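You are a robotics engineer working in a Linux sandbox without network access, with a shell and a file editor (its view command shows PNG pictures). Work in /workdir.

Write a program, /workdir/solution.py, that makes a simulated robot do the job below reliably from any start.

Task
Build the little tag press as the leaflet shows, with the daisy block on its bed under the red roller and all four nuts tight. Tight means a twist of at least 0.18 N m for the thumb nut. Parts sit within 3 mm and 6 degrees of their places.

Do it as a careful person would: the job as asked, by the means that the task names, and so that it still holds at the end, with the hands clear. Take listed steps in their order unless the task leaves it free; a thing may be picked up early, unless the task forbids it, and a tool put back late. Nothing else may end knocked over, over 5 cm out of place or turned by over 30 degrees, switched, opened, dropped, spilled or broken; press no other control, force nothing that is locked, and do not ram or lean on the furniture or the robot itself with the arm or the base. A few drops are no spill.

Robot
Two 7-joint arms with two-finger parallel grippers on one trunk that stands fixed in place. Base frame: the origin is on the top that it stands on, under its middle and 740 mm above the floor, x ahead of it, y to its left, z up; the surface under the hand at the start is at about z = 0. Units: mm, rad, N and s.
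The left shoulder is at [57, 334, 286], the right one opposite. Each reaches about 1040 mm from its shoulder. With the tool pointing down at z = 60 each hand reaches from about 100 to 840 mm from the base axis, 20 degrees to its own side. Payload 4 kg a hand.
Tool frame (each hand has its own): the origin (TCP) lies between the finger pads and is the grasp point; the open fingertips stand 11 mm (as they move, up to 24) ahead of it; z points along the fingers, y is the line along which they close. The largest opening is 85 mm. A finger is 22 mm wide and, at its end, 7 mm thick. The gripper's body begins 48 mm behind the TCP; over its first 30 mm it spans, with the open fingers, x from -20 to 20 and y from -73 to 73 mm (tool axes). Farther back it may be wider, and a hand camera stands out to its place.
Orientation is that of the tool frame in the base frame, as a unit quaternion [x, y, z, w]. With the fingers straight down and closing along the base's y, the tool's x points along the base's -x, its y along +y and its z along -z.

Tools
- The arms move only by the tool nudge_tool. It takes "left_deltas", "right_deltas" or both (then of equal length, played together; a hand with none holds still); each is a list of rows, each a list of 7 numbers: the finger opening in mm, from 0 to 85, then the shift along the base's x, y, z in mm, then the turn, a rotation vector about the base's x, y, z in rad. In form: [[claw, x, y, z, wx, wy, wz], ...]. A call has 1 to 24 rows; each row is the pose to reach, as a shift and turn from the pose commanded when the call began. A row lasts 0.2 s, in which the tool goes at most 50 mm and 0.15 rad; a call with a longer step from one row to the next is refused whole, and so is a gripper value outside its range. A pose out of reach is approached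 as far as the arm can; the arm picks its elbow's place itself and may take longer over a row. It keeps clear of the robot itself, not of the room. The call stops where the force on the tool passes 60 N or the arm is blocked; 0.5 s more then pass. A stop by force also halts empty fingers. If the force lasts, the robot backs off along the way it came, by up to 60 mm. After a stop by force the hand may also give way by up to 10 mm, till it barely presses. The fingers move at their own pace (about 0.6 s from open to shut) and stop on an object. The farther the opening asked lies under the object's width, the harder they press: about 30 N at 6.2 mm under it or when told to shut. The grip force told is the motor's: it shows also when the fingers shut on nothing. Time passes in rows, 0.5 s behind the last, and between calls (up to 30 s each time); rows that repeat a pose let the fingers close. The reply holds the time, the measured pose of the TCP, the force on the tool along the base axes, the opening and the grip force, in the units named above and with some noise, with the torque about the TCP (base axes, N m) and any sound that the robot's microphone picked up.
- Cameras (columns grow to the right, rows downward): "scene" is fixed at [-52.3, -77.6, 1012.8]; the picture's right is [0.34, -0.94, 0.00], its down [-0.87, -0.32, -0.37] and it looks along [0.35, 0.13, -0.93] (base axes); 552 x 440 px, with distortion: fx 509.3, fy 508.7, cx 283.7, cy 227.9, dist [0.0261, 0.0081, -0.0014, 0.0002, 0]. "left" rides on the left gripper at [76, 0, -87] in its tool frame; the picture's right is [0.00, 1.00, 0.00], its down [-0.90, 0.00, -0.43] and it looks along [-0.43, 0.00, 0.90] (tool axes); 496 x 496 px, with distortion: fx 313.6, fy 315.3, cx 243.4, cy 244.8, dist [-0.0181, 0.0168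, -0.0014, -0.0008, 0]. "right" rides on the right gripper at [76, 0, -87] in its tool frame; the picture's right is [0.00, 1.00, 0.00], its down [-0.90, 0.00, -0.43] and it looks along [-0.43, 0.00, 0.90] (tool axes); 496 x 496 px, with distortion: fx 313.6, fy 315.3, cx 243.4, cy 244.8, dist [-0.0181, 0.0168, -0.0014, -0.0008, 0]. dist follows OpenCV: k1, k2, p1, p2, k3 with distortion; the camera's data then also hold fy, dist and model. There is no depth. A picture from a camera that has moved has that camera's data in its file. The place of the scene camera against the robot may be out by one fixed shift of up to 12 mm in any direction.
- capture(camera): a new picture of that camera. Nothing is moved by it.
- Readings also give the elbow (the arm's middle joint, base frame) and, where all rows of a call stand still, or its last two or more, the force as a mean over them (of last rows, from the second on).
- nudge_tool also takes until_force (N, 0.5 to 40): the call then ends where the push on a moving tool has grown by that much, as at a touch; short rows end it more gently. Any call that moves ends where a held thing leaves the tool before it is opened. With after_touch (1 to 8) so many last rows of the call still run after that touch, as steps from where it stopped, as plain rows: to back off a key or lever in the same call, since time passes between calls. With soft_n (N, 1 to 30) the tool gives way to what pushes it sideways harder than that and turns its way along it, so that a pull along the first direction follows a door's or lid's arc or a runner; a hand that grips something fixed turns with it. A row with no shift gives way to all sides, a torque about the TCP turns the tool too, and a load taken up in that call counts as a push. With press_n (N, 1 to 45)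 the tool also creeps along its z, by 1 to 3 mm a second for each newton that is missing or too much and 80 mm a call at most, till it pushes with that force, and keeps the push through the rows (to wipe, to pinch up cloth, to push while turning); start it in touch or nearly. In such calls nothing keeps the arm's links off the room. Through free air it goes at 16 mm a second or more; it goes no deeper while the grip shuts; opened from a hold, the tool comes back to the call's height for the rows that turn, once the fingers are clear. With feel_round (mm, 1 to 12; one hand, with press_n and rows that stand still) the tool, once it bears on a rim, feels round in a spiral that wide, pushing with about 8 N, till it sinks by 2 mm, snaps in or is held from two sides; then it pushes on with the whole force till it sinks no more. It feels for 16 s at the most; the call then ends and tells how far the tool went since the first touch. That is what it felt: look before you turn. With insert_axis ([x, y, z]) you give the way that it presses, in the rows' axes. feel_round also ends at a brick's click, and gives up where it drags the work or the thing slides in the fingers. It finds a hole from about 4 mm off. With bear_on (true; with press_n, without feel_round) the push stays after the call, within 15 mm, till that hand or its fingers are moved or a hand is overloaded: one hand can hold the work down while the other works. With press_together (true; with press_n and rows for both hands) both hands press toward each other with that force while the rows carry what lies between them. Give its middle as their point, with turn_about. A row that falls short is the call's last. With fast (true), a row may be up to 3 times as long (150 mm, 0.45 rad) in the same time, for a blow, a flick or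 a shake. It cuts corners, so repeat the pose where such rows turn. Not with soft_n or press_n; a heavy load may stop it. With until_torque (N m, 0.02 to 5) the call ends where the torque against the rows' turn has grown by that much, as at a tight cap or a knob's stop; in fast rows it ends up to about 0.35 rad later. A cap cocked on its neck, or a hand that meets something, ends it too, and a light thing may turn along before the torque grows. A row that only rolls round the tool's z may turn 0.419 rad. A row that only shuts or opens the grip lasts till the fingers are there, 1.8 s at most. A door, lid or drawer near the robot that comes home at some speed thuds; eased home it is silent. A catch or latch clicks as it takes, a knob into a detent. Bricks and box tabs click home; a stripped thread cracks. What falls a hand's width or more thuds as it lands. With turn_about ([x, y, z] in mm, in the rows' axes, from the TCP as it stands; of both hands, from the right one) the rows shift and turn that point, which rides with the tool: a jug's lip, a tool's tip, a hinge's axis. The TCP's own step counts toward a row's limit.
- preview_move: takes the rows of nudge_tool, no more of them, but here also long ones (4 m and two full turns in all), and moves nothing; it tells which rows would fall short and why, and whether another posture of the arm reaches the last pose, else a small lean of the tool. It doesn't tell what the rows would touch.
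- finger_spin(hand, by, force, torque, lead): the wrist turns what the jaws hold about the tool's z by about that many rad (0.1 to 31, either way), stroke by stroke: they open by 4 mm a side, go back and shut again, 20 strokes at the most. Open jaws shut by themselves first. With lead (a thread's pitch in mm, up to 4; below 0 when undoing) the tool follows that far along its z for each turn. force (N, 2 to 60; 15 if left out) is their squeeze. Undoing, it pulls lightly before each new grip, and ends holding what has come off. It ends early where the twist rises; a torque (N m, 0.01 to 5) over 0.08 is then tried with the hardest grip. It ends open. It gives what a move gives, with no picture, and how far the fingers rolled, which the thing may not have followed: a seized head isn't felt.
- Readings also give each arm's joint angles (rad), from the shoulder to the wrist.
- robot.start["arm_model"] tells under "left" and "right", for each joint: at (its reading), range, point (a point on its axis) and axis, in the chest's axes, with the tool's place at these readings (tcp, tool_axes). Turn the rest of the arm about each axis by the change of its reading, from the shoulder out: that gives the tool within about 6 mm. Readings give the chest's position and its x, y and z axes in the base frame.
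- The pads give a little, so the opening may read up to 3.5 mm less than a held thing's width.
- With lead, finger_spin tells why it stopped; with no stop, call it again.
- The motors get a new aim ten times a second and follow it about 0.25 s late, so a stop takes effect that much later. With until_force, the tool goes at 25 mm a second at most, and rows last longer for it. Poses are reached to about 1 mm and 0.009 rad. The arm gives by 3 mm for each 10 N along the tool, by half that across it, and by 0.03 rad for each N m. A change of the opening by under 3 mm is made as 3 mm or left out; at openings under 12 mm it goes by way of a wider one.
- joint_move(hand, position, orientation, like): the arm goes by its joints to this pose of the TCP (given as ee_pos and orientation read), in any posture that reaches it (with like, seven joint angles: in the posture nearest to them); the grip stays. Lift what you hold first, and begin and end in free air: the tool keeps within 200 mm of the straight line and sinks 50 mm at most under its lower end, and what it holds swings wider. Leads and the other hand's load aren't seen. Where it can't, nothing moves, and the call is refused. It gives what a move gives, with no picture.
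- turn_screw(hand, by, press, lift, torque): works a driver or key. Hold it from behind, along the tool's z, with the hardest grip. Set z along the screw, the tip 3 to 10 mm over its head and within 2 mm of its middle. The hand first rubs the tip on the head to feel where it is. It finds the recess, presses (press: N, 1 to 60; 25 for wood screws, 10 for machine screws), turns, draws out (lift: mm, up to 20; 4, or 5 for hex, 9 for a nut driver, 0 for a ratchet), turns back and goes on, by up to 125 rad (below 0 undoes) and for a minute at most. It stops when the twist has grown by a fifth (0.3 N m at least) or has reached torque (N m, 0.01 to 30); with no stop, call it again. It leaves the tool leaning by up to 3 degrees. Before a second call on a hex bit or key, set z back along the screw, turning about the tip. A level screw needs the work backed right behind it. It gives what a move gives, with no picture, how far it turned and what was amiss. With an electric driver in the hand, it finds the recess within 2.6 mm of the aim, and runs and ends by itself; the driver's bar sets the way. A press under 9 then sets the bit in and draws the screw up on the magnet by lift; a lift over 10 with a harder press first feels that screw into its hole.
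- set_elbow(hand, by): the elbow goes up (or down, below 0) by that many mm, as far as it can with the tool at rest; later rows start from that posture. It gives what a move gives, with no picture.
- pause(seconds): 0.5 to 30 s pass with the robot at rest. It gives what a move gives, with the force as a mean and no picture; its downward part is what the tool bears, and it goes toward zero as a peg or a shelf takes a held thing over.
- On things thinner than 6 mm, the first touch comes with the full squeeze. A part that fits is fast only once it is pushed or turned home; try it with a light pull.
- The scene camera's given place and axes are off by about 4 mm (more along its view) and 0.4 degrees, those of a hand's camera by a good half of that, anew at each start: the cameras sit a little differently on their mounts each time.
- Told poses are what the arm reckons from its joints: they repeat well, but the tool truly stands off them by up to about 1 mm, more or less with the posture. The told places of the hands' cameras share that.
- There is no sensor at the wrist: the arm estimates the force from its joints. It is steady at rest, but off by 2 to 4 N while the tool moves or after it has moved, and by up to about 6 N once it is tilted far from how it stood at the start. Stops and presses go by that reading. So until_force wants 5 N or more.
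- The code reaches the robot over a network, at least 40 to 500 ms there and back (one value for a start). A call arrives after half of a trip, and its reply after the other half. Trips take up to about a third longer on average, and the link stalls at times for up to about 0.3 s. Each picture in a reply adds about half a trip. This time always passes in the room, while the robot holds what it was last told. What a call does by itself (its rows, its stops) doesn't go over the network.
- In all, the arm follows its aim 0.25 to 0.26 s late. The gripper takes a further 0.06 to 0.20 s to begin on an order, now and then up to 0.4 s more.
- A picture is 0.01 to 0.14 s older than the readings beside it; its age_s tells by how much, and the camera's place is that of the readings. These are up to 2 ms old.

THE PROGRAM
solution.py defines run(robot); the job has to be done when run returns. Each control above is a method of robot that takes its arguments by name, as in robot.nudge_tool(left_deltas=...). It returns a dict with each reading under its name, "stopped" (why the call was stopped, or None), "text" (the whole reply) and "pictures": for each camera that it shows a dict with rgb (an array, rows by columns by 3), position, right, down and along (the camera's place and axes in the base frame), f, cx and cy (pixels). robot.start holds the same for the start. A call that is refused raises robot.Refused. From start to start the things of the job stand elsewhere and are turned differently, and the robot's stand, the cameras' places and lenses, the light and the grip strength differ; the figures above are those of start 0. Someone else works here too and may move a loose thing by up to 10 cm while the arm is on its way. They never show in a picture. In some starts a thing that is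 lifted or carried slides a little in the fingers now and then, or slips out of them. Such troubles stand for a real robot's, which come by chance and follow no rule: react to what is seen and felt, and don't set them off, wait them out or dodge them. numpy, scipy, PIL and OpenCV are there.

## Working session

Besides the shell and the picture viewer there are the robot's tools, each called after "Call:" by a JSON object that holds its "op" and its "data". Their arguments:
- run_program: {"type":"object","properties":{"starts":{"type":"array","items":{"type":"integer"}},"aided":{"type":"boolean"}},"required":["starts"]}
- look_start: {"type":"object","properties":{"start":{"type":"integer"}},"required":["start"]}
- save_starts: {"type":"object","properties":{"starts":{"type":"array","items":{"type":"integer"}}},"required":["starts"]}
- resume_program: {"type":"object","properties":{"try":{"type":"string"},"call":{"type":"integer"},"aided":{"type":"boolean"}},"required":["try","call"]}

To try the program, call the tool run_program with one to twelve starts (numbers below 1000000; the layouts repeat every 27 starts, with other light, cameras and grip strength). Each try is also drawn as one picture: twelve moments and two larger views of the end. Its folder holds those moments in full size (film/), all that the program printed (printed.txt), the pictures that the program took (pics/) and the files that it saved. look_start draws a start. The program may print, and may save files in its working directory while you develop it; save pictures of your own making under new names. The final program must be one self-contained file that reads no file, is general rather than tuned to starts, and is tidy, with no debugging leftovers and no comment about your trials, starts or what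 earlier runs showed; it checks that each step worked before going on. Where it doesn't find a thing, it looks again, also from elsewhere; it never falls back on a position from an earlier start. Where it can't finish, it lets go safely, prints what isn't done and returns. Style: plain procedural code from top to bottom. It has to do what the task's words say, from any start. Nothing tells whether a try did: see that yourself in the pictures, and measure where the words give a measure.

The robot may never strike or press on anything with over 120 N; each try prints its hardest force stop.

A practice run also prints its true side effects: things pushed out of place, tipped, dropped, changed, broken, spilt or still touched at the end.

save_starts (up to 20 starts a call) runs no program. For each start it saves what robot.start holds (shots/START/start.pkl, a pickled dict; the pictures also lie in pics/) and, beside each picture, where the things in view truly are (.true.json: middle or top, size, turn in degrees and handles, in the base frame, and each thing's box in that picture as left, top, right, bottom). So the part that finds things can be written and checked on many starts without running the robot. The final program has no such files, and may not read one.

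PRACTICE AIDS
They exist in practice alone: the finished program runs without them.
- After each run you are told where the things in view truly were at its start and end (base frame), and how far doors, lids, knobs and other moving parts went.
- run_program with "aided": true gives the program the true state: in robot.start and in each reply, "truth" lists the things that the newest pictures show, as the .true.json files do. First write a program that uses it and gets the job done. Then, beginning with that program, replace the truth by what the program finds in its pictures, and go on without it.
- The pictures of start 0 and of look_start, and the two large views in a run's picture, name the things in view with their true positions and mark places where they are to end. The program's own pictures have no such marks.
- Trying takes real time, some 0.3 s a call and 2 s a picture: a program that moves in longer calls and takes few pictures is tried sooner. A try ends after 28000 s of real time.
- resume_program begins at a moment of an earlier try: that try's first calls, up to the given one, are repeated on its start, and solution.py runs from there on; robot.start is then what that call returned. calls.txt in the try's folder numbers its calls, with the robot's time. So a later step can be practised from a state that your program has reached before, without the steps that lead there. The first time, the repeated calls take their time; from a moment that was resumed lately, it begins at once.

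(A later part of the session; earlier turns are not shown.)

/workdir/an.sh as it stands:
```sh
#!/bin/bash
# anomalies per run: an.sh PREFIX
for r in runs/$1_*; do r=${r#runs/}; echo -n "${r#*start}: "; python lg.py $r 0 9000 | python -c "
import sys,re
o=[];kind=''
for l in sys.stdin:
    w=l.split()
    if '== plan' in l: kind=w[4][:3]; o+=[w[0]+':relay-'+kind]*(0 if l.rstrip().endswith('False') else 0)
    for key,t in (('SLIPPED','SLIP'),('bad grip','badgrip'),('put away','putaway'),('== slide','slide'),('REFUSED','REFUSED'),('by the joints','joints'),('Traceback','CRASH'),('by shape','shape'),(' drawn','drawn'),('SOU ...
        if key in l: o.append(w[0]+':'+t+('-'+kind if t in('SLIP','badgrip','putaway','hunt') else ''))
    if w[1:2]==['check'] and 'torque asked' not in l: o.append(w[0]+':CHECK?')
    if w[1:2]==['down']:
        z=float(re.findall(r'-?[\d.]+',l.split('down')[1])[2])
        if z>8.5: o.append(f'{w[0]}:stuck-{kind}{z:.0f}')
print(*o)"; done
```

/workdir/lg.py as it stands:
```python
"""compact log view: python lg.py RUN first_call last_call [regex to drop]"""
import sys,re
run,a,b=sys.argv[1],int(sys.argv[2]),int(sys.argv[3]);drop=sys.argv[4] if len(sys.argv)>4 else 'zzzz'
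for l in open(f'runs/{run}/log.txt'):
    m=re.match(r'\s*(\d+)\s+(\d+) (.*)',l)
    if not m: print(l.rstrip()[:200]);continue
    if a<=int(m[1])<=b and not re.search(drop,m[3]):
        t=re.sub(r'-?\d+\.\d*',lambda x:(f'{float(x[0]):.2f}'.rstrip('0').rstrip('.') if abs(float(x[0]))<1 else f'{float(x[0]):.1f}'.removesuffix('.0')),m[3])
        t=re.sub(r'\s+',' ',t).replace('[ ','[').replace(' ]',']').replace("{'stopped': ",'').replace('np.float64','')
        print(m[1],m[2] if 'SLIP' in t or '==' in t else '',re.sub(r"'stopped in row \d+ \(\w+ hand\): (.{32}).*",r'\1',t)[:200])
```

Call:
{"op": "run_program", "data": {"starts": [81,96,99,102,103,84,85,86,88,89,91,92]}}

```text
start 81: the program ran to its end; ended at 973 s after 565 calls; force stops 0; side effects: none; picture: runs/026_start81/film.png
truly, at the start (base frame, mm): tag press base middle [347.0, 102.0, 69.0], turned 113.0 degrees; side frame middle [350.0, 307.0, 50.0], turned -23.0 degrees; bearing block middle [198.0, 91.0, 25.0], turned -158.0 degrees; pressure block middle [186.0, 169.0, 9.0], turned -26.0 degrees; bridge bar middle [257.0, 292.0, 5.0], turned 86.0 degrees; side frame middle [133.0, -73.0, 50.0], turned 35.0 degrees; bearing block middle [427.0, -102.0, 25.0], turned -63.0 degrees; pressure block middle [266.0, -298.0, 9.0], turned 25.0 degrees; bridge bar middle [138.0, -207.0, 5.0], turned 72.0 degrees; steel roller middle [273.0, 428.0, 21.0], turned -89.0 degrees; rubber roller middle [272.0, 496.0, 22.0], turned -89.0 degrees; press bed middle [344.0, -180.0, 7.0], turned -83.0 degrees; daisy relief block middle [566.0, -200.0, 9.0], turned 84.0 degrees; thumb nut middle [240.0, -84.0, 8.0], turned 52.0 degrees; thumb nut middle [146.0, -2.0, 8.0], turned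 -93.0 degrees; thumb nut middle [240.0, -204.0, 8.0], turned 47.0 degrees
truly, at the end (base frame, mm): tag press base middle [347.0, 102.0, 69.0], turned 113.0 degrees; side frame middle [302.0, 82.0, 67.0], turned 113.0 degrees; bearing block middle [395.0, 121.0, 72.0], turned -68.0 degrees; pressure block middle [302.0, 83.0, 107.0], turned -68.0 degrees; bridge bar middle [395.0, 121.0, 122.0], turned 113.0 degrees; side frame middle [394.0, 121.0, 67.0], turned 113.0 degrees; bearing block middle [301.0, 82.0, 72.0], turned -67.0 degrees; pressure block middle [394.0, 121.0, 107.0], turned 113.0 degrees; bridge bar middle [302.0, 82.0, 122.0], turned -67.0 degrees; steel roller middle [349.0, 102.0, 37.0], turned -67.0 degrees; rubber roller middle [348.0, 102.0, 96.0], turned -67.0 degrees; press bed middle [348.0, 102.0, 59.0], turned -67.0 degrees; daisy relief block middle [348.0, 101.0, 71.0], turned -66.0 degrees; thumb nut middle [404.0, 96.0, 140.0], turned 162.0 degrees; thumb nut middle [383.0, 146.0, 140.0], turned -130.0 degrees; thumb nut middle [312.0, 58.0, 140.0], turned -5.0 degrees
The press is built.

start 96: the program ran to its end; ended at 2134 s after 1005 calls; force stops 0; side effects: none; picture: runs/026_start96/film.png
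truly, at the start (base frame, mm): tag press base middle [492.0, 186.0, 69.0], turned -178.0 degrees; side frame middle [909.0, 203.0, 50.0], turned 137.0 degrees; bearing block middle [726.0, 310.0, 25.0], turned -120.0 degrees; pressure block middle [591.0, 49.0, 9.0], turned 15.0 degrees; bridge bar middle [464.0, 316.0, 5.0], turned -11.0 degrees; side frame middle [143.0, 394.0, 50.0], turned -84.0 degrees; bearing block middle [235.0, 342.0, 25.0], turned -30.0 degrees; pressure block middle [463.0, 46.0, 9.0], turned 172.0 degrees; bridge bar middle [408.0, 365.0, 5.0], turned 11.0 degrees; steel roller middle [696.0, 185.0, 21.0], turned 152.0 degrees; rubber roller middle [756.0, 153.0, 22.0], turned 152.0 degrees; press bed middle [201.0, 171.0, 7.0], turned -77.0 degrees; daisy relief block middle [27.0, 160.0, 9.0], turned -103.0 degrees; thumb nut middle [134.0, 313.0, 8.0], turned 81.0 degrees; thumb nut middle [73.0, 42.0, 8.0], turned 66.0 degrees; thumb nut middle [290.0, 107.0, 8.0], turned -52.0 degrees
truly, at the end (base frame, mm): tag press base middle [492.0, 186.0, 69.0], turned -178.0 degrees; side frame middle [491.0, 236.0, 67.0], turned 3.0 degrees; bearing block middle [495.0, 137.0, 72.0], turned -178.0 degrees; pressure block middle [491.0, 236.0, 107.0], turned -178.0 degrees; bridge bar middle [495.0, 136.0, 122.0], turned -177.0 degrees; side frame middle [495.0, 136.0, 67.0], turned -178.0 degrees; bearing block middle [491.0, 237.0, 72.0], turned -177.0 degrees; pressure block middle [495.0, 136.0, 107.0], turned -178.0 degrees; bridge bar middle [491.0, 236.0, 122.0], turned 2.0 degrees; steel roller middle [493.0, 187.0, 37.0], turned 2.0 degrees; rubber roller middle [494.0, 187.0, 96.0], turned -178.0 degrees; press bed middle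 [492.0, 186.0, 59.0], turned -178.0 degrees; daisy relief block middle [492.0, 186.0, 71.0], turned -178.0 degrees; thumb nut middle [463.0, 235.0, 140.0], turned 81.0 degrees; thumb nut middle [521.0, 137.0, 140.0], turned -136.0 degrees; thumb nut middle [517.0, 237.0, 140.0], turned -48.0 degrees
The press is built.

start 99: the program ran to its end; ended at 1218 s after 685 calls; force stops 0; side effects: none; picture: runs/026_start99/film.png
truly, at the start (base frame, mm): tag press base middle [299.0, -22.0, 69.0], turned 26.0 degrees; side frame middle [492.0, 321.0, 50.0], turned -142.0 degrees; bearing block middle [367.0, 136.0, 25.0], turned 93.0 degrees; pressure block middle [156.0, 140.0, 9.0], turned 135.0 degrees; bridge bar middle [265.0, 198.0, 5.0], turned 107.0 degrees; side frame middle [192.0, -452.0, 50.0], turned 70.0 degrees; bearing block middle [196.0, -252.0, 25.0], turned -179.0 degrees; pressure block middle [288.0, -429.0, 9.0], turned -36.0 degrees; bridge bar middle [117.0, -120.0, 5.0], turned -113.0 degrees; steel roller middle [330.0, 314.0, 21.0], turned -102.0 degrees; rubber roller middle [344.0, 380.0, 22.0], turned -102.0 degrees; press bed middle [393.0, -286.0, 7.0], turned -83.0 degrees; daisy relief block middle [530.0, -279.0, 9.0], turned -80.0 degrees; thumb nut middle [466.0, -372.0, 8.0], turned 13.0 degrees; thumb nut middle [381.0, -423.0, 8.0], turned 160.0 degrees; thumb nut middle [96.0, -195.0, 8.0], turned 132.0 degrees
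truly, at the end (base frame, mm): tag press base middle [299.0, -22.0, 69.0], turned 26.0 degrees; side frame middle [322.0, -66.0, 67.0], turned 26.0 degrees; bearing block middle [323.0, -66.0, 72.0], turned 27.0 degrees; pressure block middle [322.0, -67.0, 107.0], turned 27.0 degrees; bridge bar middle [276.0, 23.0, 122.0], turned 27.0 degrees; side frame middle [277.0, 23.0, 67.0], turned -153.0 degrees; bearing block middle [277.0, 23.0, 72.0], turned -153.0 degrees; pressure block middle [277.0, 23.0, 107.0], turned -153.0 degrees; bridge bar middle [322.0, -66.0, 122.0], turned -153.0 degrees; steel roller middle [300.0, -22.0, 37.0], turned -153.0 degrees; rubber roller middle [301.0, -23.0, 96.0], turned 27.0 degrees; press bed middle [300.0, -21.0, 59.0], turned -153.0 degrees; daisy relief block middle [300.0, -21.0, 71.0], turned -153.0 degrees; thumb nut middle [301.0, 35.0, 140.0], turned 41.0 degrees; thumb nut middle [346.0, -54.0, 140.0], turned -171.0 degrees; thumb nut middle [297.0, -78.0, 140.0], turned -111.0 degrees
The press is built.

start 102: the program ran to its end; ended at 1920 s after 878 calls; force stops 0; side effects: none; picture: runs/026_start102/film.png
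truly, at the start (base frame, mm): tag press base middle [263.0, -169.0, 69.0], turned -48.0 degrees; side frame middle [51.0, -97.0, 50.0], turned -163.0 degrees; bearing block middle [302.0, 235.0, 25.0], turned -136.0 degrees; pressure block middle [393.0, -73.0, 9.0], turned 58.0 degrees; bridge bar middle [156.0, -259.0, 5.0], turned -158.0 degrees; side frame middle [615.0, -468.0, 50.0], turned -39.0 degrees; bearing block middle [432.0, -169.0, 25.0], turned -130.0 degrees; pressure block middle [99.0, -136.0, 9.0], turned 50.0 degrees; bridge bar middle [645.0, -189.0, 5.0], turned -165.0 degrees; steel roller middle [145.0, 128.0, 21.0], turned -40.0 degrees; rubber roller middle [94.0, 172.0, 22.0], turned -40.0 degrees; press bed middle [493.0, -327.0, 7.0], turned -26.0 degrees; daisy relief block middle [291.0, -369.0, 9.0], turned 97.0 degrees; thumb nut middle [321.0, -437.0, 8.0], turned 125.0 degrees; thumb nut middle [349.0, -322.0, 8.0], turned -95.0 degrees; thumb nut middle [414.0, -222.0, 8.0], turned 159.0 degrees
truly, at the end (base frame, mm): tag press base middle [263.0, -169.0, 69.0], turned -49.0 degrees; side frame middle [301.0, -137.0, 67.0], turned -49.0 degrees; bearing block middle [301.0, -137.0, 72.0], turned 131.0 degrees; pressure block middle [302.0, -137.0, 107.0], turned -49.0 degrees; bridge bar middle [226.0, -202.0, 122.0], turned 131.0 degrees; side frame middle [226.0, -203.0, 67.0], turned -49.0 degrees; bearing block middle [226.0, -203.0, 72.0], turned -49.0 degrees; pressure block middle [226.0, -203.0, 107.0], turned 131.0 degrees; bridge bar middle [301.0, -136.0, 122.0], turned 131.0 degrees; steel roller middle [264.0, -169.0, 37.0], turned -49.0 degrees; rubber roller middle [264.0, -169.0, 96.0], turned -49.0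 degrees; press bed middle [263.0, -169.0, 59.0], turned 131.0 degrees; daisy relief block middle [263.0, -169.0, 71.0], turned -48.0 degrees; thumb nut middle [244.0, -222.0, 140.0], turned -98.0 degrees; thumb nut middle [283.0, -115.0, 140.0], turned 35.0 degrees; thumb nut middle [208.0, -182.0, 140.0], turned 24.0 degrees
The press is built.

start 103: the program ran to its end; ended at 1368 s after 747 calls; force stops 0; side effects: none; picture: runs/026_start103/film.png
truly, at the start (base frame, mm): tag press base middle [510.0, 373.0, 69.0], turned -103.0 degrees; side frame middle [684.0, 199.0, 50.0], turned 2.0 degrees; bearing block middle [687.0, 367.0, 25.0], turned 0.0 degrees; pressure block middle [352.0, 248.0, 9.0], turned 125.0 degrees; bridge bar middle [657.0, 301.0, 5.0], turned -108.0 degrees; side frame middle [184.0, 56.0, 50.0], turned 10.0 degrees; bearing block middle [357.0, 308.0, 25.0], turned 12.0 degrees; pressure block middle [521.0, 196.0, 9.0], turned -62.0 degrees; bridge bar middle [340.0, 184.0, 5.0], turned 160.0 degrees; steel roller middle [802.0, 397.0, 21.0], turned 147.0 degrees; rubber roller middle [859.0, 360.0, 22.0], turned 147.0 degrees; press bed middle [100.0, 535.0, 7.0], turned -62.0 degrees; daisy relief block middle [221.0, 164.0, 9.0], turned -51.0 degrees; thumb nut middle [384.0, 442.0, 8.0], turned -24.0 degrees; thumb nut middle [331.0, 407.0, 8.0], turned -48.0 degrees; thumb nut middle [234.0, 253.0, 8.0], turned -79.0 degrees
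truly, at the end (base frame, mm): tag press base middle [510.0, 374.0, 69.0], turned -103.0 degrees; side frame middle [559.0, 363.0, 67.0], turned 77.0 degrees; bearing block middle [560.0, 363.0, 72.0], turned 78.0 degrees; pressure block middle [462.0, 385.0, 107.0], turned 77.0 degrees; bridge bar middle [462.0, 385.0, 122.0], turned -103.0 degrees; side frame middle [462.0, 385.0, 67.0], turned 77.0 degrees; bearing block middle [462.0, 385.0, 72.0], turned 77.0 degrees; pressure block middle [559.0, 363.0, 107.0], turned -103.0 degrees; bridge bar middle [560.0, 363.0, 122.0], turned 77.0 degrees; steel roller middle [510.0, 374.0, 37.0], turned 77.0 degrees; rubber roller middle [510.0, 374.0, 96.0], turned 77.0 degrees; press bed middle [511.0, 374.0, 59.0], turned -103.0 degrees; daisy relief block middle [511.0, 375.0, 71.0], turned -103.0 degrees; thumb nut middle [468.0, 411.0, 140.0], turned 58.0 degrees; thumb nut middle [456.0, 359.0, 140.0], turned 95.0 degrees; thumb nut middle [553.0, 336.0, 140.0], turned 0.0 degrees
The press is built.

start 84: the program ran to its end; ended at 1144 s after 666 calls; force stops 0; side effects: none; picture: runs/026_start84/film.png
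truly, at the start (base frame, mm): tag press base middle [302.0, 19.0, 69.0], turned -86.0 degrees; side frame middle [439.0, 342.0, 50.0], turned 173.0 degrees; bearing block middle [361.0, 195.0, 25.0], turned -18.0 degrees; pressure block middle [258.0, 240.0, 9.0], turned -166.0 degrees; bridge bar middle [166.0, 100.0, 5.0], turned 142.0 degrees; side frame middle [615.0, -259.0, 50.0], turned -172.0 degrees; bearing block middle [264.0, -172.0, 25.0], turned 58.0 degrees; pressure block middle [187.0, -216.0, 9.0], turned -147.0 degrees; bridge bar middle [427.0, 50.0, 5.0], turned -109.0 degrees; steel roller middle [207.0, 342.0, 21.0], turned -125.0 degrees; rubber roller middle [247.0, 397.0, 22.0], turned -125.0 degrees; press bed middle [370.0, -374.0, 7.0], turned -83.0 degrees; daisy relief block middle [170.0, -425.0, 9.0], turned 71.0 degrees; thumb nut middle [130.0, -36.0, 8.0], turned -145.0 degrees; thumb nut middle [551.0, -328.0, 8.0], turned -152.0 degrees; thumb nut middle [352.0, -206.0, 8.0], turned -130.0 degrees
truly, at the end (base frame, mm): tag press base middle [302.0, 19.0, 69.0], turned -86.0 degrees; side frame middle [351.0, 22.0, 67.0], turned -86.0 degrees; bearing block middle [351.0, 21.0, 72.0], turned -86.0 degrees; pressure block middle [351.0, 22.0, 107.0], turned -86.0 degrees; bridge bar middle [351.0, 22.0, 122.0], turned 94.0 degrees; side frame middle [252.0, 16.0, 67.0], turned 94.0 degrees; bearing block middle [251.0, 16.0, 72.0], turned 94.0 degrees; pressure block middle [251.0, 15.0, 107.0], turned 94.0 degrees; bridge bar middle [252.0, 15.0, 122.0], turned -86.0 degrees; steel roller middle [301.0, 19.0, 37.0], turned -86.0 degrees; rubber roller middle [301.0, 18.0, 96.0], turned -86.0 degrees; press bed middle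 [302.0, 19.0, 59.0], turned 94.0 degrees; daisy relief block middle [301.0, 19.0, 71.0], turned -86.0 degrees; thumb nut middle [254.0, -12.0, 140.0], turned -48.0 degrees; thumb nut middle [250.0, 42.0, 140.0], turned -61.0 degrees; thumb nut middle [354.0, -5.0, 140.0], turned -35.0 degrees
The press is built.

start 85: the program ran to its end; ended at 1596 s after 731 calls; force stops 0; side effects: none; picture: runs/026_start85/film.png
truly, at the start (base frame, mm): tag press base middle [215.0, 68.0, 69.0], turned -1.0 degrees; side frame middle [335.0, 222.0, 50.0], turned -91.0 degrees; bearing block middle [246.0, 312.0, 25.0], turned -83.0 degrees; pressure block middle [174.0, 259.0, 9.0], turned 66.0 degrees; bridge bar middle [55.0, 215.0, 5.0], turned 70.0 degrees; side frame middle [292.0, -83.0, 50.0], turned 76.0 degrees; bearing block middle [405.0, 178.0, 25.0], turned 63.0 degrees; pressure block middle [314.0, -378.0, 9.0], turned -108.0 degrees; bridge bar middle [169.0, -40.0, 5.0], turned -176.0 degrees; steel roller middle [327.0, 443.0, 21.0], turned -95.0 degrees; rubber roller middle [333.0, 511.0, 22.0], turned -95.0 degrees; press bed middle [365.0, -230.0, 7.0], turned -90.0 degrees; daisy relief block middle [476.0, -160.0, 9.0], turned 42.0 degrees; thumb nut middle [441.0, -43.0, 8.0], turned -13.0 degrees; thumb nut middle [374.0, 71.0, 8.0], turned -41.0 degrees; thumb nut middle [488.0, -261.0, 8.0], turned 148.0 degrees
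truly, at the end (base frame, mm): tag press base middle [215.0, 68.0, 69.0], turned -1.0 degrees; side frame middle [215.0, 119.0, 67.0], turned 0.0 degrees; bearing block middle [215.0, 118.0, 72.0], turned 180.0 degrees; pressure block middle [215.0, 119.0, 111.0], turned 180.0 degrees; bridge bar middle [215.0, 17.0, 122.0], turned 179.0 degrees; side frame middle [215.0, 18.0, 67.0], turned 0.0 degrees; pressure block middle [214.0, 18.0, 107.0], turned 180.0 degrees; bridge bar middle [214.0, 119.0, 125.0], turned -180.0 degrees; steel roller middle [215.0, 68.0, 37.0], turned 180.0 degrees; rubber roller middle [215.0, 69.0, 96.0], turned 180.0 degrees; press bed middle [214.0, 68.0, 59.0], turned -1.0 degrees; daisy relief block middle [214.0, 69.0, 71.0], turned 179.0 degrees; thumb nut middle [188.0, 118.0, 140.0], turned -76.0 degrees; thumb nut middle [242.0, 118.0, 140.0], turned -43.0 degrees; thumb nut middle [187.0, 19.0, 140.0], turned -65.0 degrees; thumb nut middle [241.0, 18.0, 140.0], turned -168.0 degrees
The press is built.

start 86: the program ran to its end; ended at 2360 s after 1104 calls; force stops 0; side effects: none; picture: runs/026_start86/film.png
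truly, at the start (base frame, mm): tag press base middle [264.0, 83.0, 69.0], turned 88.0 degrees; side frame middle [111.0, 142.0, 50.0], turned 157.0 degrees; bearing block middle [443.0, 237.0, 25.0], turned 113.0 degrees; pressure block middle [212.0, 230.0, 9.0], turned -170.0 degrees; bridge bar middle [453.0, 30.0, 5.0], turned -103.0 degrees; side frame middle [225.0, -383.0, 50.0], turned 135.0 degrees; bearing block middle [138.0, 50.0, 25.0], turned -91.0 degrees; pressure block middle [370.0, 249.0, 9.0], turned -103.0 degrees; bridge bar middle [112.0, -164.0, 5.0], turned -28.0 degrees; steel roller middle [363.0, 360.0, 21.0], turned -67.0 degrees; rubber roller middle [336.0, 422.0, 22.0], turned -67.0 degrees; press bed middle [380.0, -298.0, 7.0], turned -171.0 degrees; daisy relief block middle [367.0, -68.0, 9.0], turned -169.0 degrees; thumb nut middle [466.0, -185.0, 8.0], turned -172.0 degrees; thumb nut middle [249.0, -176.0, 8.0], turned -29.0 degrees; thumb nut middle [120.0, -65.0, 8.0], turned 63.0 degrees
truly, at the end (base frame, mm): tag press base middle [263.0, 83.0, 69.0], turned 88.0 degrees; side frame middle [313.0, 81.0, 67.0], turned 87.0 degrees; bearing block middle [313.0, 82.0, 72.0], turned -92.0 degrees; pressure block middle [212.0, 86.0, 107.0], turned -92.0 degrees; bridge bar middle [213.0, 85.0, 122.0], turned -92.0 degrees; side frame middle [213.0, 85.0, 67.0], turned 88.0 degrees; bearing block middle [212.0, 86.0, 72.0], turned 88.0 degrees; pressure block middle [313.0, 82.0, 107.0], turned -92.0 degrees; bridge bar middle [313.0, 81.0, 122.0], turned 88.0 degrees; steel roller middle [262.0, 83.0, 37.0], turned -92.0 degrees; rubber roller middle [262.0, 84.0, 96.0], turned 88.0 degrees; press bed middle [263.0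, 84.0, 59.0], turned -92.0 degrees; daisy relief block middle [263.0, 83.0, 71.0], turned -92.0 degrees; thumb nut middle [212.0, 58.0, 140.0], turned 11.0 degrees; thumb nut middle [312.0, 54.0, 140.0], turned 125.0 degrees; thumb nut middle [314.0, 108.0, 140.0], turned 146.0 degrees
The press is built.

start 88: the program ran to its end; ended at 1125 s after 622 calls; force stops 0; side effects: none; picture: runs/026_start88/film.png
truly, at the start (base frame, mm): tag press base middle [309.0, 67.0, 69.0], turned 1.0 degrees; side frame middle [504.0, 351.0, 50.0], turned -150.0 degrees; bearing block middle [188.0, 279.0, 25.0], turned -47.0 degrees; pressure block middle [321.0, 181.0, 9.0], turned -92.0 degrees; bridge bar middle [388.0, 171.0, 5.0], turned -6.0 degrees; side frame middle [196.0, -329.0, 50.0], turned -38.0 degrees; bearing block middle [501.0, -216.0, 25.0], turned -162.0 degrees; pressure block middle [514.0, -368.0, 9.0], turned -180.0 degrees; bridge bar middle [120.0, -105.0, 5.0], turned -2.0 degrees; steel roller middle [309.0, 390.0, 21.0], turned -71.0 degrees; rubber roller middle [286.0, 454.0, 22.0], turned -71.0 degrees; press bed middle [404.0, -335.0, 7.0], turned -90.0 degrees; daisy relief block middle [200.0, -454.0, 9.0], turned -65.0 degrees; thumb nut middle [214.0, -42.0, 8.0], turned -11.0 degrees; thumb nut middle [616.0, -287.0, 8.0], turned -31.0 degrees; leaflet middle [573.0, 90.0, 133.0], turned -90.0 degrees
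truly, at the end (base frame, mm): tag press base middle [309.0, 67.0, 69.0], turned 1.0 degrees; side frame middle [310.0, 16.0, 67.0], turned 1.0 degrees; bridge bar middle [311.0, 17.0, 122.0], turned 1.0 degrees; rubber roller middle [309.0, 65.0, 96.0], turned -179.0 degrees; press bed middle [310.0, 67.0, 59.0], turned -179.0 degrees; thumb nut middle [335.0, 118.0, 140.0], turned 52.0 degrees; thumb nut middle [337.0, 18.0, 140.0], turned -12.0 degrees; thumb nut middle [281.0, 117.0, 140.0], turned -15.0 degrees; tea tin middle [277.0, -680.0, 32.0], turned -90.0 degrees; candle tin middle [277.0, -765.0, 21.0], turned -90.0 degrees
The press is built.

start 89: the program ran to its end; ended at 3515 s after 1449 calls; force stops 1, the hardest at 60 N; side effects: none; picture: runs/026_start89/film.png
truly, at the start (base frame, mm): tag press base middle [295.0, 84.0, 69.0], turned -4.0 degrees; side frame middle [399.0, 304.0, 50.0], turned -140.0 degrees; bearing block middle [124.0, 222.0, 25.0], turned -172.0 degrees; pressure block middle [348.0, 226.0, 9.0], turned -110.0 degrees; bridge bar middle [173.0, 329.0, 5.0], turned -168.0 degrees; side frame middle [393.0, -44.0, 50.0], turned -31.0 degrees; bearing block middle [213.0, -151.0, 25.0], turned 70.0 degrees; pressure block middle [331.0, -252.0, 9.0], turned 4.0 degrees; bridge bar middle [212.0, -80.0, 5.0], turned 24.0 degrees; steel roller middle [289.0, 419.0, 21.0], turned -68.0 degrees; rubber roller middle [263.0, 482.0, 22.0], turned -68.0 degrees; press bed middle [423.0, -261.0, 7.0], turned -75.0 degrees; daisy relief block middle [196.0, -327.0, 9.0], turned -14.0 degrees; thumb nut middle [302.0, -140.0, 8.0], turned -160.0 degrees; thumb nut middle [297.0, -38.0, 8.0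], turned 120.0 degrees; thumb nut middle [570.0, -143.0, 8.0], turned 89.0 degrees
truly, at the end (base frame, mm): tag press base middle [295.0, 84.0, 69.0], turned -4.0 degrees; side frame middle [292.0, 35.0, 67.0], turned 175.0 degrees; bearing block middle [300.0, 135.0, 72.0], turned 176.0 degrees; pressure block middle [300.0, 135.0, 107.0], turned -4.0 degrees; bridge bar middle [300.0, 135.0, 122.0], turned -4.0 degrees; side frame middle [300.0, 135.0, 67.0], turned -4.0 degrees; pressure block middle [293.0, 34.0, 107.0], turned -5.0 degrees; bridge bar middle [292.0, 35.0, 122.0], turned 176.0 degrees; steel roller middle [297.0, 84.0, 37.0], turned -4.0 degrees; rubber roller middle [297.0, 86.0, 96.0], turned 176.0 degrees; press bed middle [297.0, 85.0, 59.0], turned 175.0 degrees; daisy relief block middle [297.0, 85.0, 71.0], turned 175.0 degrees; thumb nut middle [326.0, 132.0, 140.0], turned 103.0 degrees; thumb nut middle [318.0, 33.0, 140.0], turned 158.0 degrees; thumb nut middle [272.0, 136.0, 140.0], turned 43.0 degrees; thumb nut middle [265.0, 37.0, 140.0], turned -136.0 degrees
The press is built.

start 91: the program ran to its end; ended at 1710 s after 904 calls; force stops 0; side effects: none; picture: runs/026_start91/film.png
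truly, at the start (base frame, mm): tag press base middle [313.0, 88.0, 69.0], turned -95.0 degrees; side frame middle [444.0, 501.0, 50.0], turned -127.0 degrees; bearing block middle [279.0, 345.0, 25.0], turned 171.0 degrees; pressure block middle [433.0, -33.0, 9.0], turned -177.0 degrees; bridge bar middle [338.0, 249.0, 5.0], turned 41.0 degrees; side frame middle [314.0, -130.0, 50.0], turned 67.0 degrees; bearing block middle [126.0, 139.0, 25.0], turned -161.0 degrees; pressure block middle [74.0, -255.0, 9.0], turned 162.0 degrees; bridge bar middle [210.0, -145.0, 5.0], turned 89.0 degrees; steel roller middle [296.0, 429.0, 21.0], turned -68.0 degrees; rubber roller middle [270.0, 492.0, 22.0], turned -68.0 degrees; press bed middle [235.0, -343.0, 7.0], turned -3.0 degrees; daisy relief block middle [317.0, -427.0, 9.0], turned -45.0 degrees; thumb nut middle [407.0, -240.0, 8.0], turned -169.0 degrees; thumb nut middle [424.0, -108.0, 8.0], turned 140.0 degrees; thumb nut middle [108.0, -69.0, 8.0], turned 67.0 degrees
truly, at the end (base frame, mm): tag press base middle [313.0, 88.0, 69.0], turned -95.0 degrees; side frame middle [364.0, 85.0, 67.0], turned 85.0 degrees; pressure block middle [364.0, 85.0, 107.0], turned 85.0 degrees; bridge bar middle [263.0, 92.0, 122.0], turned 85.0 degrees; side frame middle [264.0, 93.0, 67.0], turned -94.0 degrees; pressure block middle [264.0, 93.0, 107.0], turned -95.0 degrees; bridge bar middle [364.0, 85.0, 122.0], turned 85.0 degrees; rubber roller middle [315.0, 89.0, 96.0], turned -95.0 degrees; press bed middle [313.0, 89.0, 59.0], turned 86.0 degrees; daisy relief block middle [313.0, 88.0, 71.0], turned -94.0 degrees; thumb nut middle [266.0, 119.0, 140.0], turned -84.0 degrees; thumb nut middle [261.0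, 65.0, 140.0], turned 105.0 degrees; thumb nut middle [365.0, 111.0, 140.0], turned 64.0 degrees; thumb nut middle [361.0, 57.0, 140.0], turned 127.0 degrees; tea tin middle [277.0, -630.0, 32.0], turned -90.0 degrees; candle tin middle [277.0, -715.0, 21.0], turned -90.0 degrees
The press is built.

start 92: the program ran to its end; ended at 1273 s after 683 calls; force stops 0; side effects: none; picture: runs/026_start92/film.png
truly, at the start (base frame, mm): tag press base middle [282.0, -12.0, 69.0], turned -91.0 degrees; side frame middle [366.0, 230.0, 50.0], turned -1.0 degrees; bearing block middle [421.0, -56.0, 25.0], turned -165.0 degrees; pressure block middle [369.0, 124.0, 9.0], turned 7.0 degrees; bridge bar middle [249.0, 215.0, 5.0], turned 11.0 degrees; side frame middle [214.0, -333.0, 50.0], turned 120.0 degrees; bearing block middle [479.0, -305.0, 25.0], turned -158.0 degrees; pressure block middle [134.0, -200.0, 9.0], turned 143.0 degrees; bridge bar middle [151.0, -110.0, 5.0], turned -57.0 degrees; steel roller middle [374.0, 314.0, 21.0], turned -80.0 degrees; rubber roller middle [361.0, 381.0, 22.0], turned -80.0 degrees; press bed middle [396.0, -250.0, 7.0], turned -91.0 degrees; daisy relief block middle [451.0, -424.0, 9.0], turned -116.0 degrees; thumb nut middle [420.0, 55.0, 8.0], turned -99.0 degrees; thumb nut middle [600.0, -219.0, 8.0], turned 69.0 degrees; thumb nut middle [328.0, -270.0, 8.0], turned 150.0 degrees
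truly, at the end (base frame, mm): tag press base middle [282.0, -12.0, 69.0], turned -91.0 degrees; side frame middle [331.0, -14.0, 67.0], turned 89.0 degrees; bearing block middle [331.0, -14.0, 72.0], turned -91.0 degrees; pressure block middle [231.0, -12.0, 107.0], turned -91.0 degrees; bridge bar middle [231.0, -12.0, 122.0], turned 89.0 degrees; side frame middle [231.0, -12.0, 67.0], turned 89.0 degrees; bearing block middle [231.0, -12.0, 72.0], turned 89.0 degrees; pressure block middle [331.0, -14.0, 107.0], turned -91.0 degrees; bridge bar middle [332.0, -14.0, 122.0], turned -91.0 degrees; steel roller middle [281.0, -13.0, 37.0], turned -91.0 degrees; rubber roller middle [280.0, -13.0, 96.0], turned 89.0 degrees; press bed middle [282.0, -13.0, 59.0], turned 89.0 degrees; daisy relief block middle [282.0, -13.0, 71.0], turned -91.0 degrees; thumb nut middle [232.0, 16.0, 140.0], turned 168.0 degrees; thumb nut middle [231.0, -38.0, 140.0], turned -163.0 degrees; thumb nut middle [331.0, -40.0, 140.0], turned -124.0 degrees
The press is built.
```

```bash
cd /workdir; ./an.sh 026; grep -h "SECOND LOOK" runs/026_*/log.txt
```

```text
102: 48:slide 60:hunt- 174:test 175:SLIP-bed 184:hunt-bed 292:test 293:SLIP-dai 300:hunt-dai 349:test 350:SLIP-bea 361:hunt-bea 387:putaway-bea 514:hunt-pre 537:test 538:SLIP-pre 552:hunt-pre 616:test 617:SLIP-bar 625:hunt-bar 767:test 768:SLIP-nut 775:hunt-nut 862:drawn 871:drawn
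103: 166:drawn 204:test 205:SLIP-dai 212:hunt-dai 328:test 329:SLIP-rub 336:hunt-rub 379:joints 404:test 405:sound 405:SLIP-bar 407:short 416:hunt-bar 509:test 510:SLIP-nut 517:hunt-nut 537:test 538:SLIP-nut 545:hunt-nut 731:drawn 740:drawn
81: 165:drawn 182:test 183:SLIP-dai 190:hunt-dai 315:badgrip-pre 322:hunt-pre 342:test 343:SLIP-pre 350:hunt-pre 549:drawn 558:drawn
84: 147:badgrip-bed 154:hunt-bed 174:test 175:SLIP-bed 183:hunt-bed 280:test 281:SLIP-bea 288:hunt-bea 649:drawn 658:drawn
85: 134:test 135:SLIP-bed 143:hunt-bed 353:test 354:SLIP-pre 361:hunt-pre 555:test 556:sound 556:SLIP-nut 566:hunt-nut 715:drawn 724:drawn
86: 116:SLIP-fra 126:hunt-fra 145:SLIP-fra 152:hunt-fra 172:joints 173:short 308:hunt-bea 327:hunt-bea 363:slide 374:joints 383:hunt-bea 469:test 470:sound 470:SLIP-rub 478:hunt-rub 486:slide 505:hunt-rub 522:slide 535:hunt-rub 595:hunt-pre 623:stuck-pre14 632:stuck-pre16 640:stuck-pre16 746:test 747:SLIP-nut 754:hunt-nut 882:SLIP-nut 889:hunt-nut 937:SLIP-nut 947:hunt-nut 964:SLIP-nut 971:hunt-nut 993:hunt-nut 1087:drawn 1096:drawn
88: 476:test 477:sound 477:SLIP-nut 486:hunt-nut 518:hunt-nut 597:drawn 606:drawn 615:drawn
89: 58:test 59:SLIP-fra 66:hunt-fra 136:putaway-fra 137:SLIP-fra 144:hunt-fra 338:joints 394:stuck-rub15 440:test 441:sound 441:SLIP-pre 449:hunt-pre 491:joints 493:REFUSED 493:putaway-pre 493:joints 495:REFUSED 495:joints 497:REFUSED 497:joints 499:REFUSED 499:joints 501:REFUSED 501:joints 503:REFUSED 510:joints 517:hunt-pre 542:joints 544:REFUSED 544:putaway-pre 544:joints 546:REFUSED 546:joints 548:REFUSED 548:joints 550:REFUSED 550:joints 552:REFUSED 552:joints 554:REFUSED 561:joints 568:hunt-pre 593:joints 595:REFUSED 595:putaway-pre 595:joints 597:REFUSED 597:joints 599:REFUSED 599:joints 601:REFUSED 601:joints 603:REFUSED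 603:joints 605:REFUSED 612:joints 619:hunt-pre 644:joints 646:REFUSED 646:putaway-pre 646:joints 648:REFUSED 648:joints 650:REFUSED 650:joints 652:REFUSED 652:joints 654:REFUSED 654:joints 656:REFUSED 663:joints 670:hunt-pre 695:joints 697:REFUSED 697:putaway-pre 697:joints 699:REFUSED 699:joints 701:REFUSED 701:joints 703:REFUSED 703:joints 705:REFUSED 705:joints 707:REFUSED 714:joints 721:hunt-pre 746:joints 748:REFUSED 748:putaway-pre 748:joints 750:REFUSED 750:joints 752:REFUSED 752:joints 754:REFUSED 754:joints 756:REFUSED 756:joints 758:REFUSED 765:joints 772:hunt-pre 797:joints 799:REFUSED 799:putaway-pre 799:joints 801:REFUSED 801:joints 803:REFUSED 803:joints 805:REFUSED 805:joints 807:REFUSED 807:joints 809:REFUSED 816:joints 823:hunt-pre 848:joints 850:REFUSED 850:putaway-pre 850:joints 852:REFUSED 852:joints 854:REFUSED 854:joints 856:REFUSED 856:joints 858:REFUSED 858:joints 860:REFUSED 867:joints 874:hunt-pre 899:joints 901:REFUSED 901:putaway-pre 901:joints 903:REFUSED 903:joints 905:REFUSED 905:joints 907:REFUSED 907:joints 909:REFUSED 909:joints 911:REFUSED 918:joints 925:hunt-pre 950:joints 951:SLIP-pre 953:joints 960:hunt-pre 998:hunt-pre 1103:stuck-bar21 1127:badgrip-bar 1134:hunt-bar 1219:stuck-nut11 1290:stuck-nut11 1332:test 1333:SLIP-nut 1343:hunt-nut 1414:stuck-nut11 1433:drawn 1442:drawn
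91: 163:test 164:sound 164:SLIP-dai 171:hunt-dai 229:test 230:SLIP-bea 237:hunt-bea 404:test 405:SLIP-bar 412:hunt-bar 473:test 474:sound 474:SLIP-nut 480:hunt-nut 533:stuck-nut10 584:slide 598:hunt-nut 675:putaway-nut 712:hunt-nut 754:test 755:SLIP-nut 762:hunt-nut 807:stuck-nut10 815:stuck-nut11 823:stuck-nut11 831:stuck-nut11 833:putaway-nut 869:drawn 878:drawn 887:drawn 896:drawn
92: 128:test 129:SLIP-bed 136:hunt-bed 187:test 188:SLIP-dai 195:hunt-dai 217:putaway-dai 304:SLIP-bea 311:hunt-bea 428:stuck-pre9 499:test 500:SLIP-bar 507:hunt-bar 619:test 620:SLIP-nut 627:hunt-nut 666:drawn 675:drawn
96: 121:test 122:sound 122:SLIP-fra 129:hunt-fra 237:test 238:SLIP-bed 245:hunt-bed 375:test 376:SLIP-bea 383:hunt-bea 507:test 508:sound 508:SLIP-pre 516:hunt-pre 646:test 647:SLIP-bar 655:hunt-bar 730:badgrip-bar 737:hunt-bar 773:SLIP-bar 784:hunt-bar 804:test 805:SLIP-bar 812:hunt-bar 990:drawn 999:drawn
99: 314:SLIP-pre 322:hunt-pre 358:test 359:SLIP-pre 367:hunt-pre 457:SLIP-bar 464:hunt-bar 622:test 623:sound 623:SLIP-nut 630:hunt-nut 670:drawn 679:drawn
  48    219 SECOND LOOKOUTS 10
  46    200 SECOND LOOKOUTS 10
  46    198 SECOND LOOKOUTS 10
  46    199 SECOND LOOKOUTS 10
  46    219 SECOND LOOKOUTS 10
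  46    217 SECOND LOOKOUTS 10
  47    203 SECOND LOOKOUTS 10
  46    214 SECOND LOOKOUTS 10
  47    206 SECOND LOOKOUTS 10
  47    210 SECOND LOOKOUTS 10
  46    217 SECOND LOOKOUTS 10
  46    199 SECOND LOOKOUTS 10
```

```bash
cd /workdir; grep -n "########" runs/026_start85/log.txt | tail -12; cat lg.py rv.py
```

```text
122: 178    487 ######## step 5 daisy cpu 40
161: 230    588 ######## step 6 bearing cpu 48
181: 253    630 ######## step 7 bearing cpu 49
202: 277    673 ######## step 8 rubber cpu 51
226: 304    726 ######## step 9 pressure cpu 58
247: 330    776 ######## step 10 pressure cpu 59
316: 433    994 ######## step 11 bar cpu 93
347: 477   1074 ######## step 12 bar cpu 99
380: 524   1169 ######## step 13 nut cpu 103
401: 546   1204 ######## step 14 nut cpu 105
439: 601   1324 ######## step 15 nut cpu 130
461: 627   1372 ######## step 16 nut cpu 131
"""compact log view: python lg.py RUN first_call last_call [regex to drop]"""
import sys,re
run,a,b=sys.argv[1],int(sys.argv[2]),int(sys.argv[3]);drop=sys.argv[4] if len(sys.argv)>4 else 'zzzz'
for l in open(f'runs/{run}/log.txt'):
    m=re.match(r'\s*(\d+)\s+(\d+) (.*)',l)
    if not m: print(l.rstrip()[:200]);continue
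    if a<=int(m[1])<=b and not re.search(drop,m[3]):
        t=re.sub(r'-?\d+\.\d*',lambda x:(f'{float(x[0]):.2f}'.rstrip('0').rstrip('.') if abs(float(x[0]))<1 else f'{float(x[0]):.1f}'.removesuffix('.0')),m[3])
        t=re.sub(r'\s+',' ',t).replace('[ ','[').replace(' ]',']').replace("{'stopped': ",'').replace('np.float64','')
        print(m[1],m[2] if 'SLIP' in t or '==' in t else '',re.sub(r"'stopped in row \d+ \(\w+ hand\): (.{32}).*",r'\1',t)[:200])
"""review a run offline"""
import pickle,sys,glob,json,numpy as np,cv2
exec(''.join(open(f).read() for f in sorted(glob.glob('src/[a-y]_*.py'))))
np.set_printoptions(suppress=True,linewidth=200)
def note(*a): print(*[np.round(x,2) if isinstance(x,(float,np.floating,np.ndarray)) else x for x in a])
def vec(m): return np.r_[m[:3,3],np.degrees(Rotation.from_matrix(m[:3,:3]).as_rotvec())]
def keep(*a): pass
def records(run):
    out=[]
    with open(f'runs/{run}/views.pkl','rb') as f:
        while True:
            try: out.append(pickle.load(f))
            except EOFError: return out
def get_views(run,mount=None):
    V={}
    for r in records(run):
        if r['tag']=='view': V[r['call']]=r['view']
    mounts={v['hand']:inverse(v['tool'])@v['camera'] for v in V.values()}
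    files=sorted((f for f in glob.glob(f'runs/{run}/pics/*.png') if not f.split('/')[-1].startswith('000_')),key=lambda f:int(f.split('/')[-1].split('_')[0]))
    files=[f for f in files if 'scene' not in f][-len(V):]
    for (c,v),file in zip(V.items(),files):
        if np.allclose(inverse(v['tool'])@v['camera'],MOUNT): v['camera']=v['tool']@mounts[v['hand']]
        v['file']=file;v['call']=c
    return V
def wake(v):
    if 'rgb' not in v:
        v['rgb']=cv2.imread(v['file'])[:,:,::-1].copy();v['image']=cv2.GaussianBlur(v['rgb'].astype(np.float32),(0,0),0.7)
        v['blockers']=[(finger_solids(v['opening']),v['tool'])]
    return v
def restore(run,call=None,step=None):
    import zlib
    fs=sorted(glob.glob(f'runs/{run}/state*.bin'),key=lambda f:int(f.split('_')[-1][:-4]))
    f=[f for f in fs if (int(f.split('_')[-1][:-4])<=call if step is None else f'state{step}_' in f)][-1]
    s,_,_=pickle.loads(zlib.decompress(open(f,'rb').read()))
    s['fixed']=[(MODELS[k],f) for k,f in s['fixed']];s['bare']=np.float32(s['bare']);state.update(s);state['reply']={}
    if call:
        R=[r for r in records(run) if r['tag']!='view' and r['call']<=call]
        if R: state.update(press=R[-1]['press'],parts=R[-1]['parts'],load=R[-1]['load'])
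def fake_pose(h,tool,opening=85):
    j,e,r=postures(h,tool)
    state['reply'].update({h+'_ee_pos':tool[:3,3].tolist(),h+'_orientation':Rotation.from_matrix(tool[:3,:3]).as_quat().tolist(),h+'_elbow':e[0],h+'_joint angles':j[0],h+'_opening':opening})
def overlay(v,things,centre=None,half=248,size=496,gamma=0.8,label=''):
    wake(v);th=[(MODELS[k] if isinstance(k,str) else k,p) for k,p in things]
    u=np.array([248,248.]) if centre is None else project(v,np.array(centre,float))
    s=size/(2*half);M=np.array([[s,0,size/2-s*u[0]],[0,s,size/2-s*u[1]]])
    im=cv2.warpAffine(v['rgb'][:,:,::-1],M,(size,size),flags=cv2.INTER_CUBIC)
    im=(255*(im/255.)**gamma).astype(np.uint8)
    for i,(sh,p) in enumerate(th):
        e=visible_edges(v,sh,p,th[:i]+th[i+1:])
        if not len(e): continue
        px=project(v,edge_points(e,p,v['camera'][:3,3])[0])@M[:,:2].T+M[:,2]
        for q in px: cv2.circle(im,(int(q[0]*8),int(q[1]*8)),7,[(0,255,0),(255,255,0),(0,255,255)][i%3],-1,cv2.LINE_AA,3)
    cv2.putText(im,label or str(v.get('call')),(4,16),0,0.55,(0,0,255),2)
    return im
def sheet(ims,n,name='/tmp/s.png'):
    while len(ims)%n: ims=ims+[ims[0]*0]
    cv2.imwrite(name,np.vstack([np.hstack(ims[i:i+n]) for i in range(0,len(ims),n)]))
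if __name__=='__main__':
    run=sys.argv[1];V=get_views(run);R=records(run);ims=[]
    for c in sys.argv[2:]:
        z=c.endswith('z');c=int(c.rstrip('z'));th=[t for r in R if r['tag']!='view' and r['call']==c for t in r['things']]
        cen=apply(th[0][1],MODELS[th[0][0]]['middle']) if z else None
        ims.append(overlay(V[c],th,cen,110 if z else 248))
    sheet(ims,min(3,len(ims)))
```

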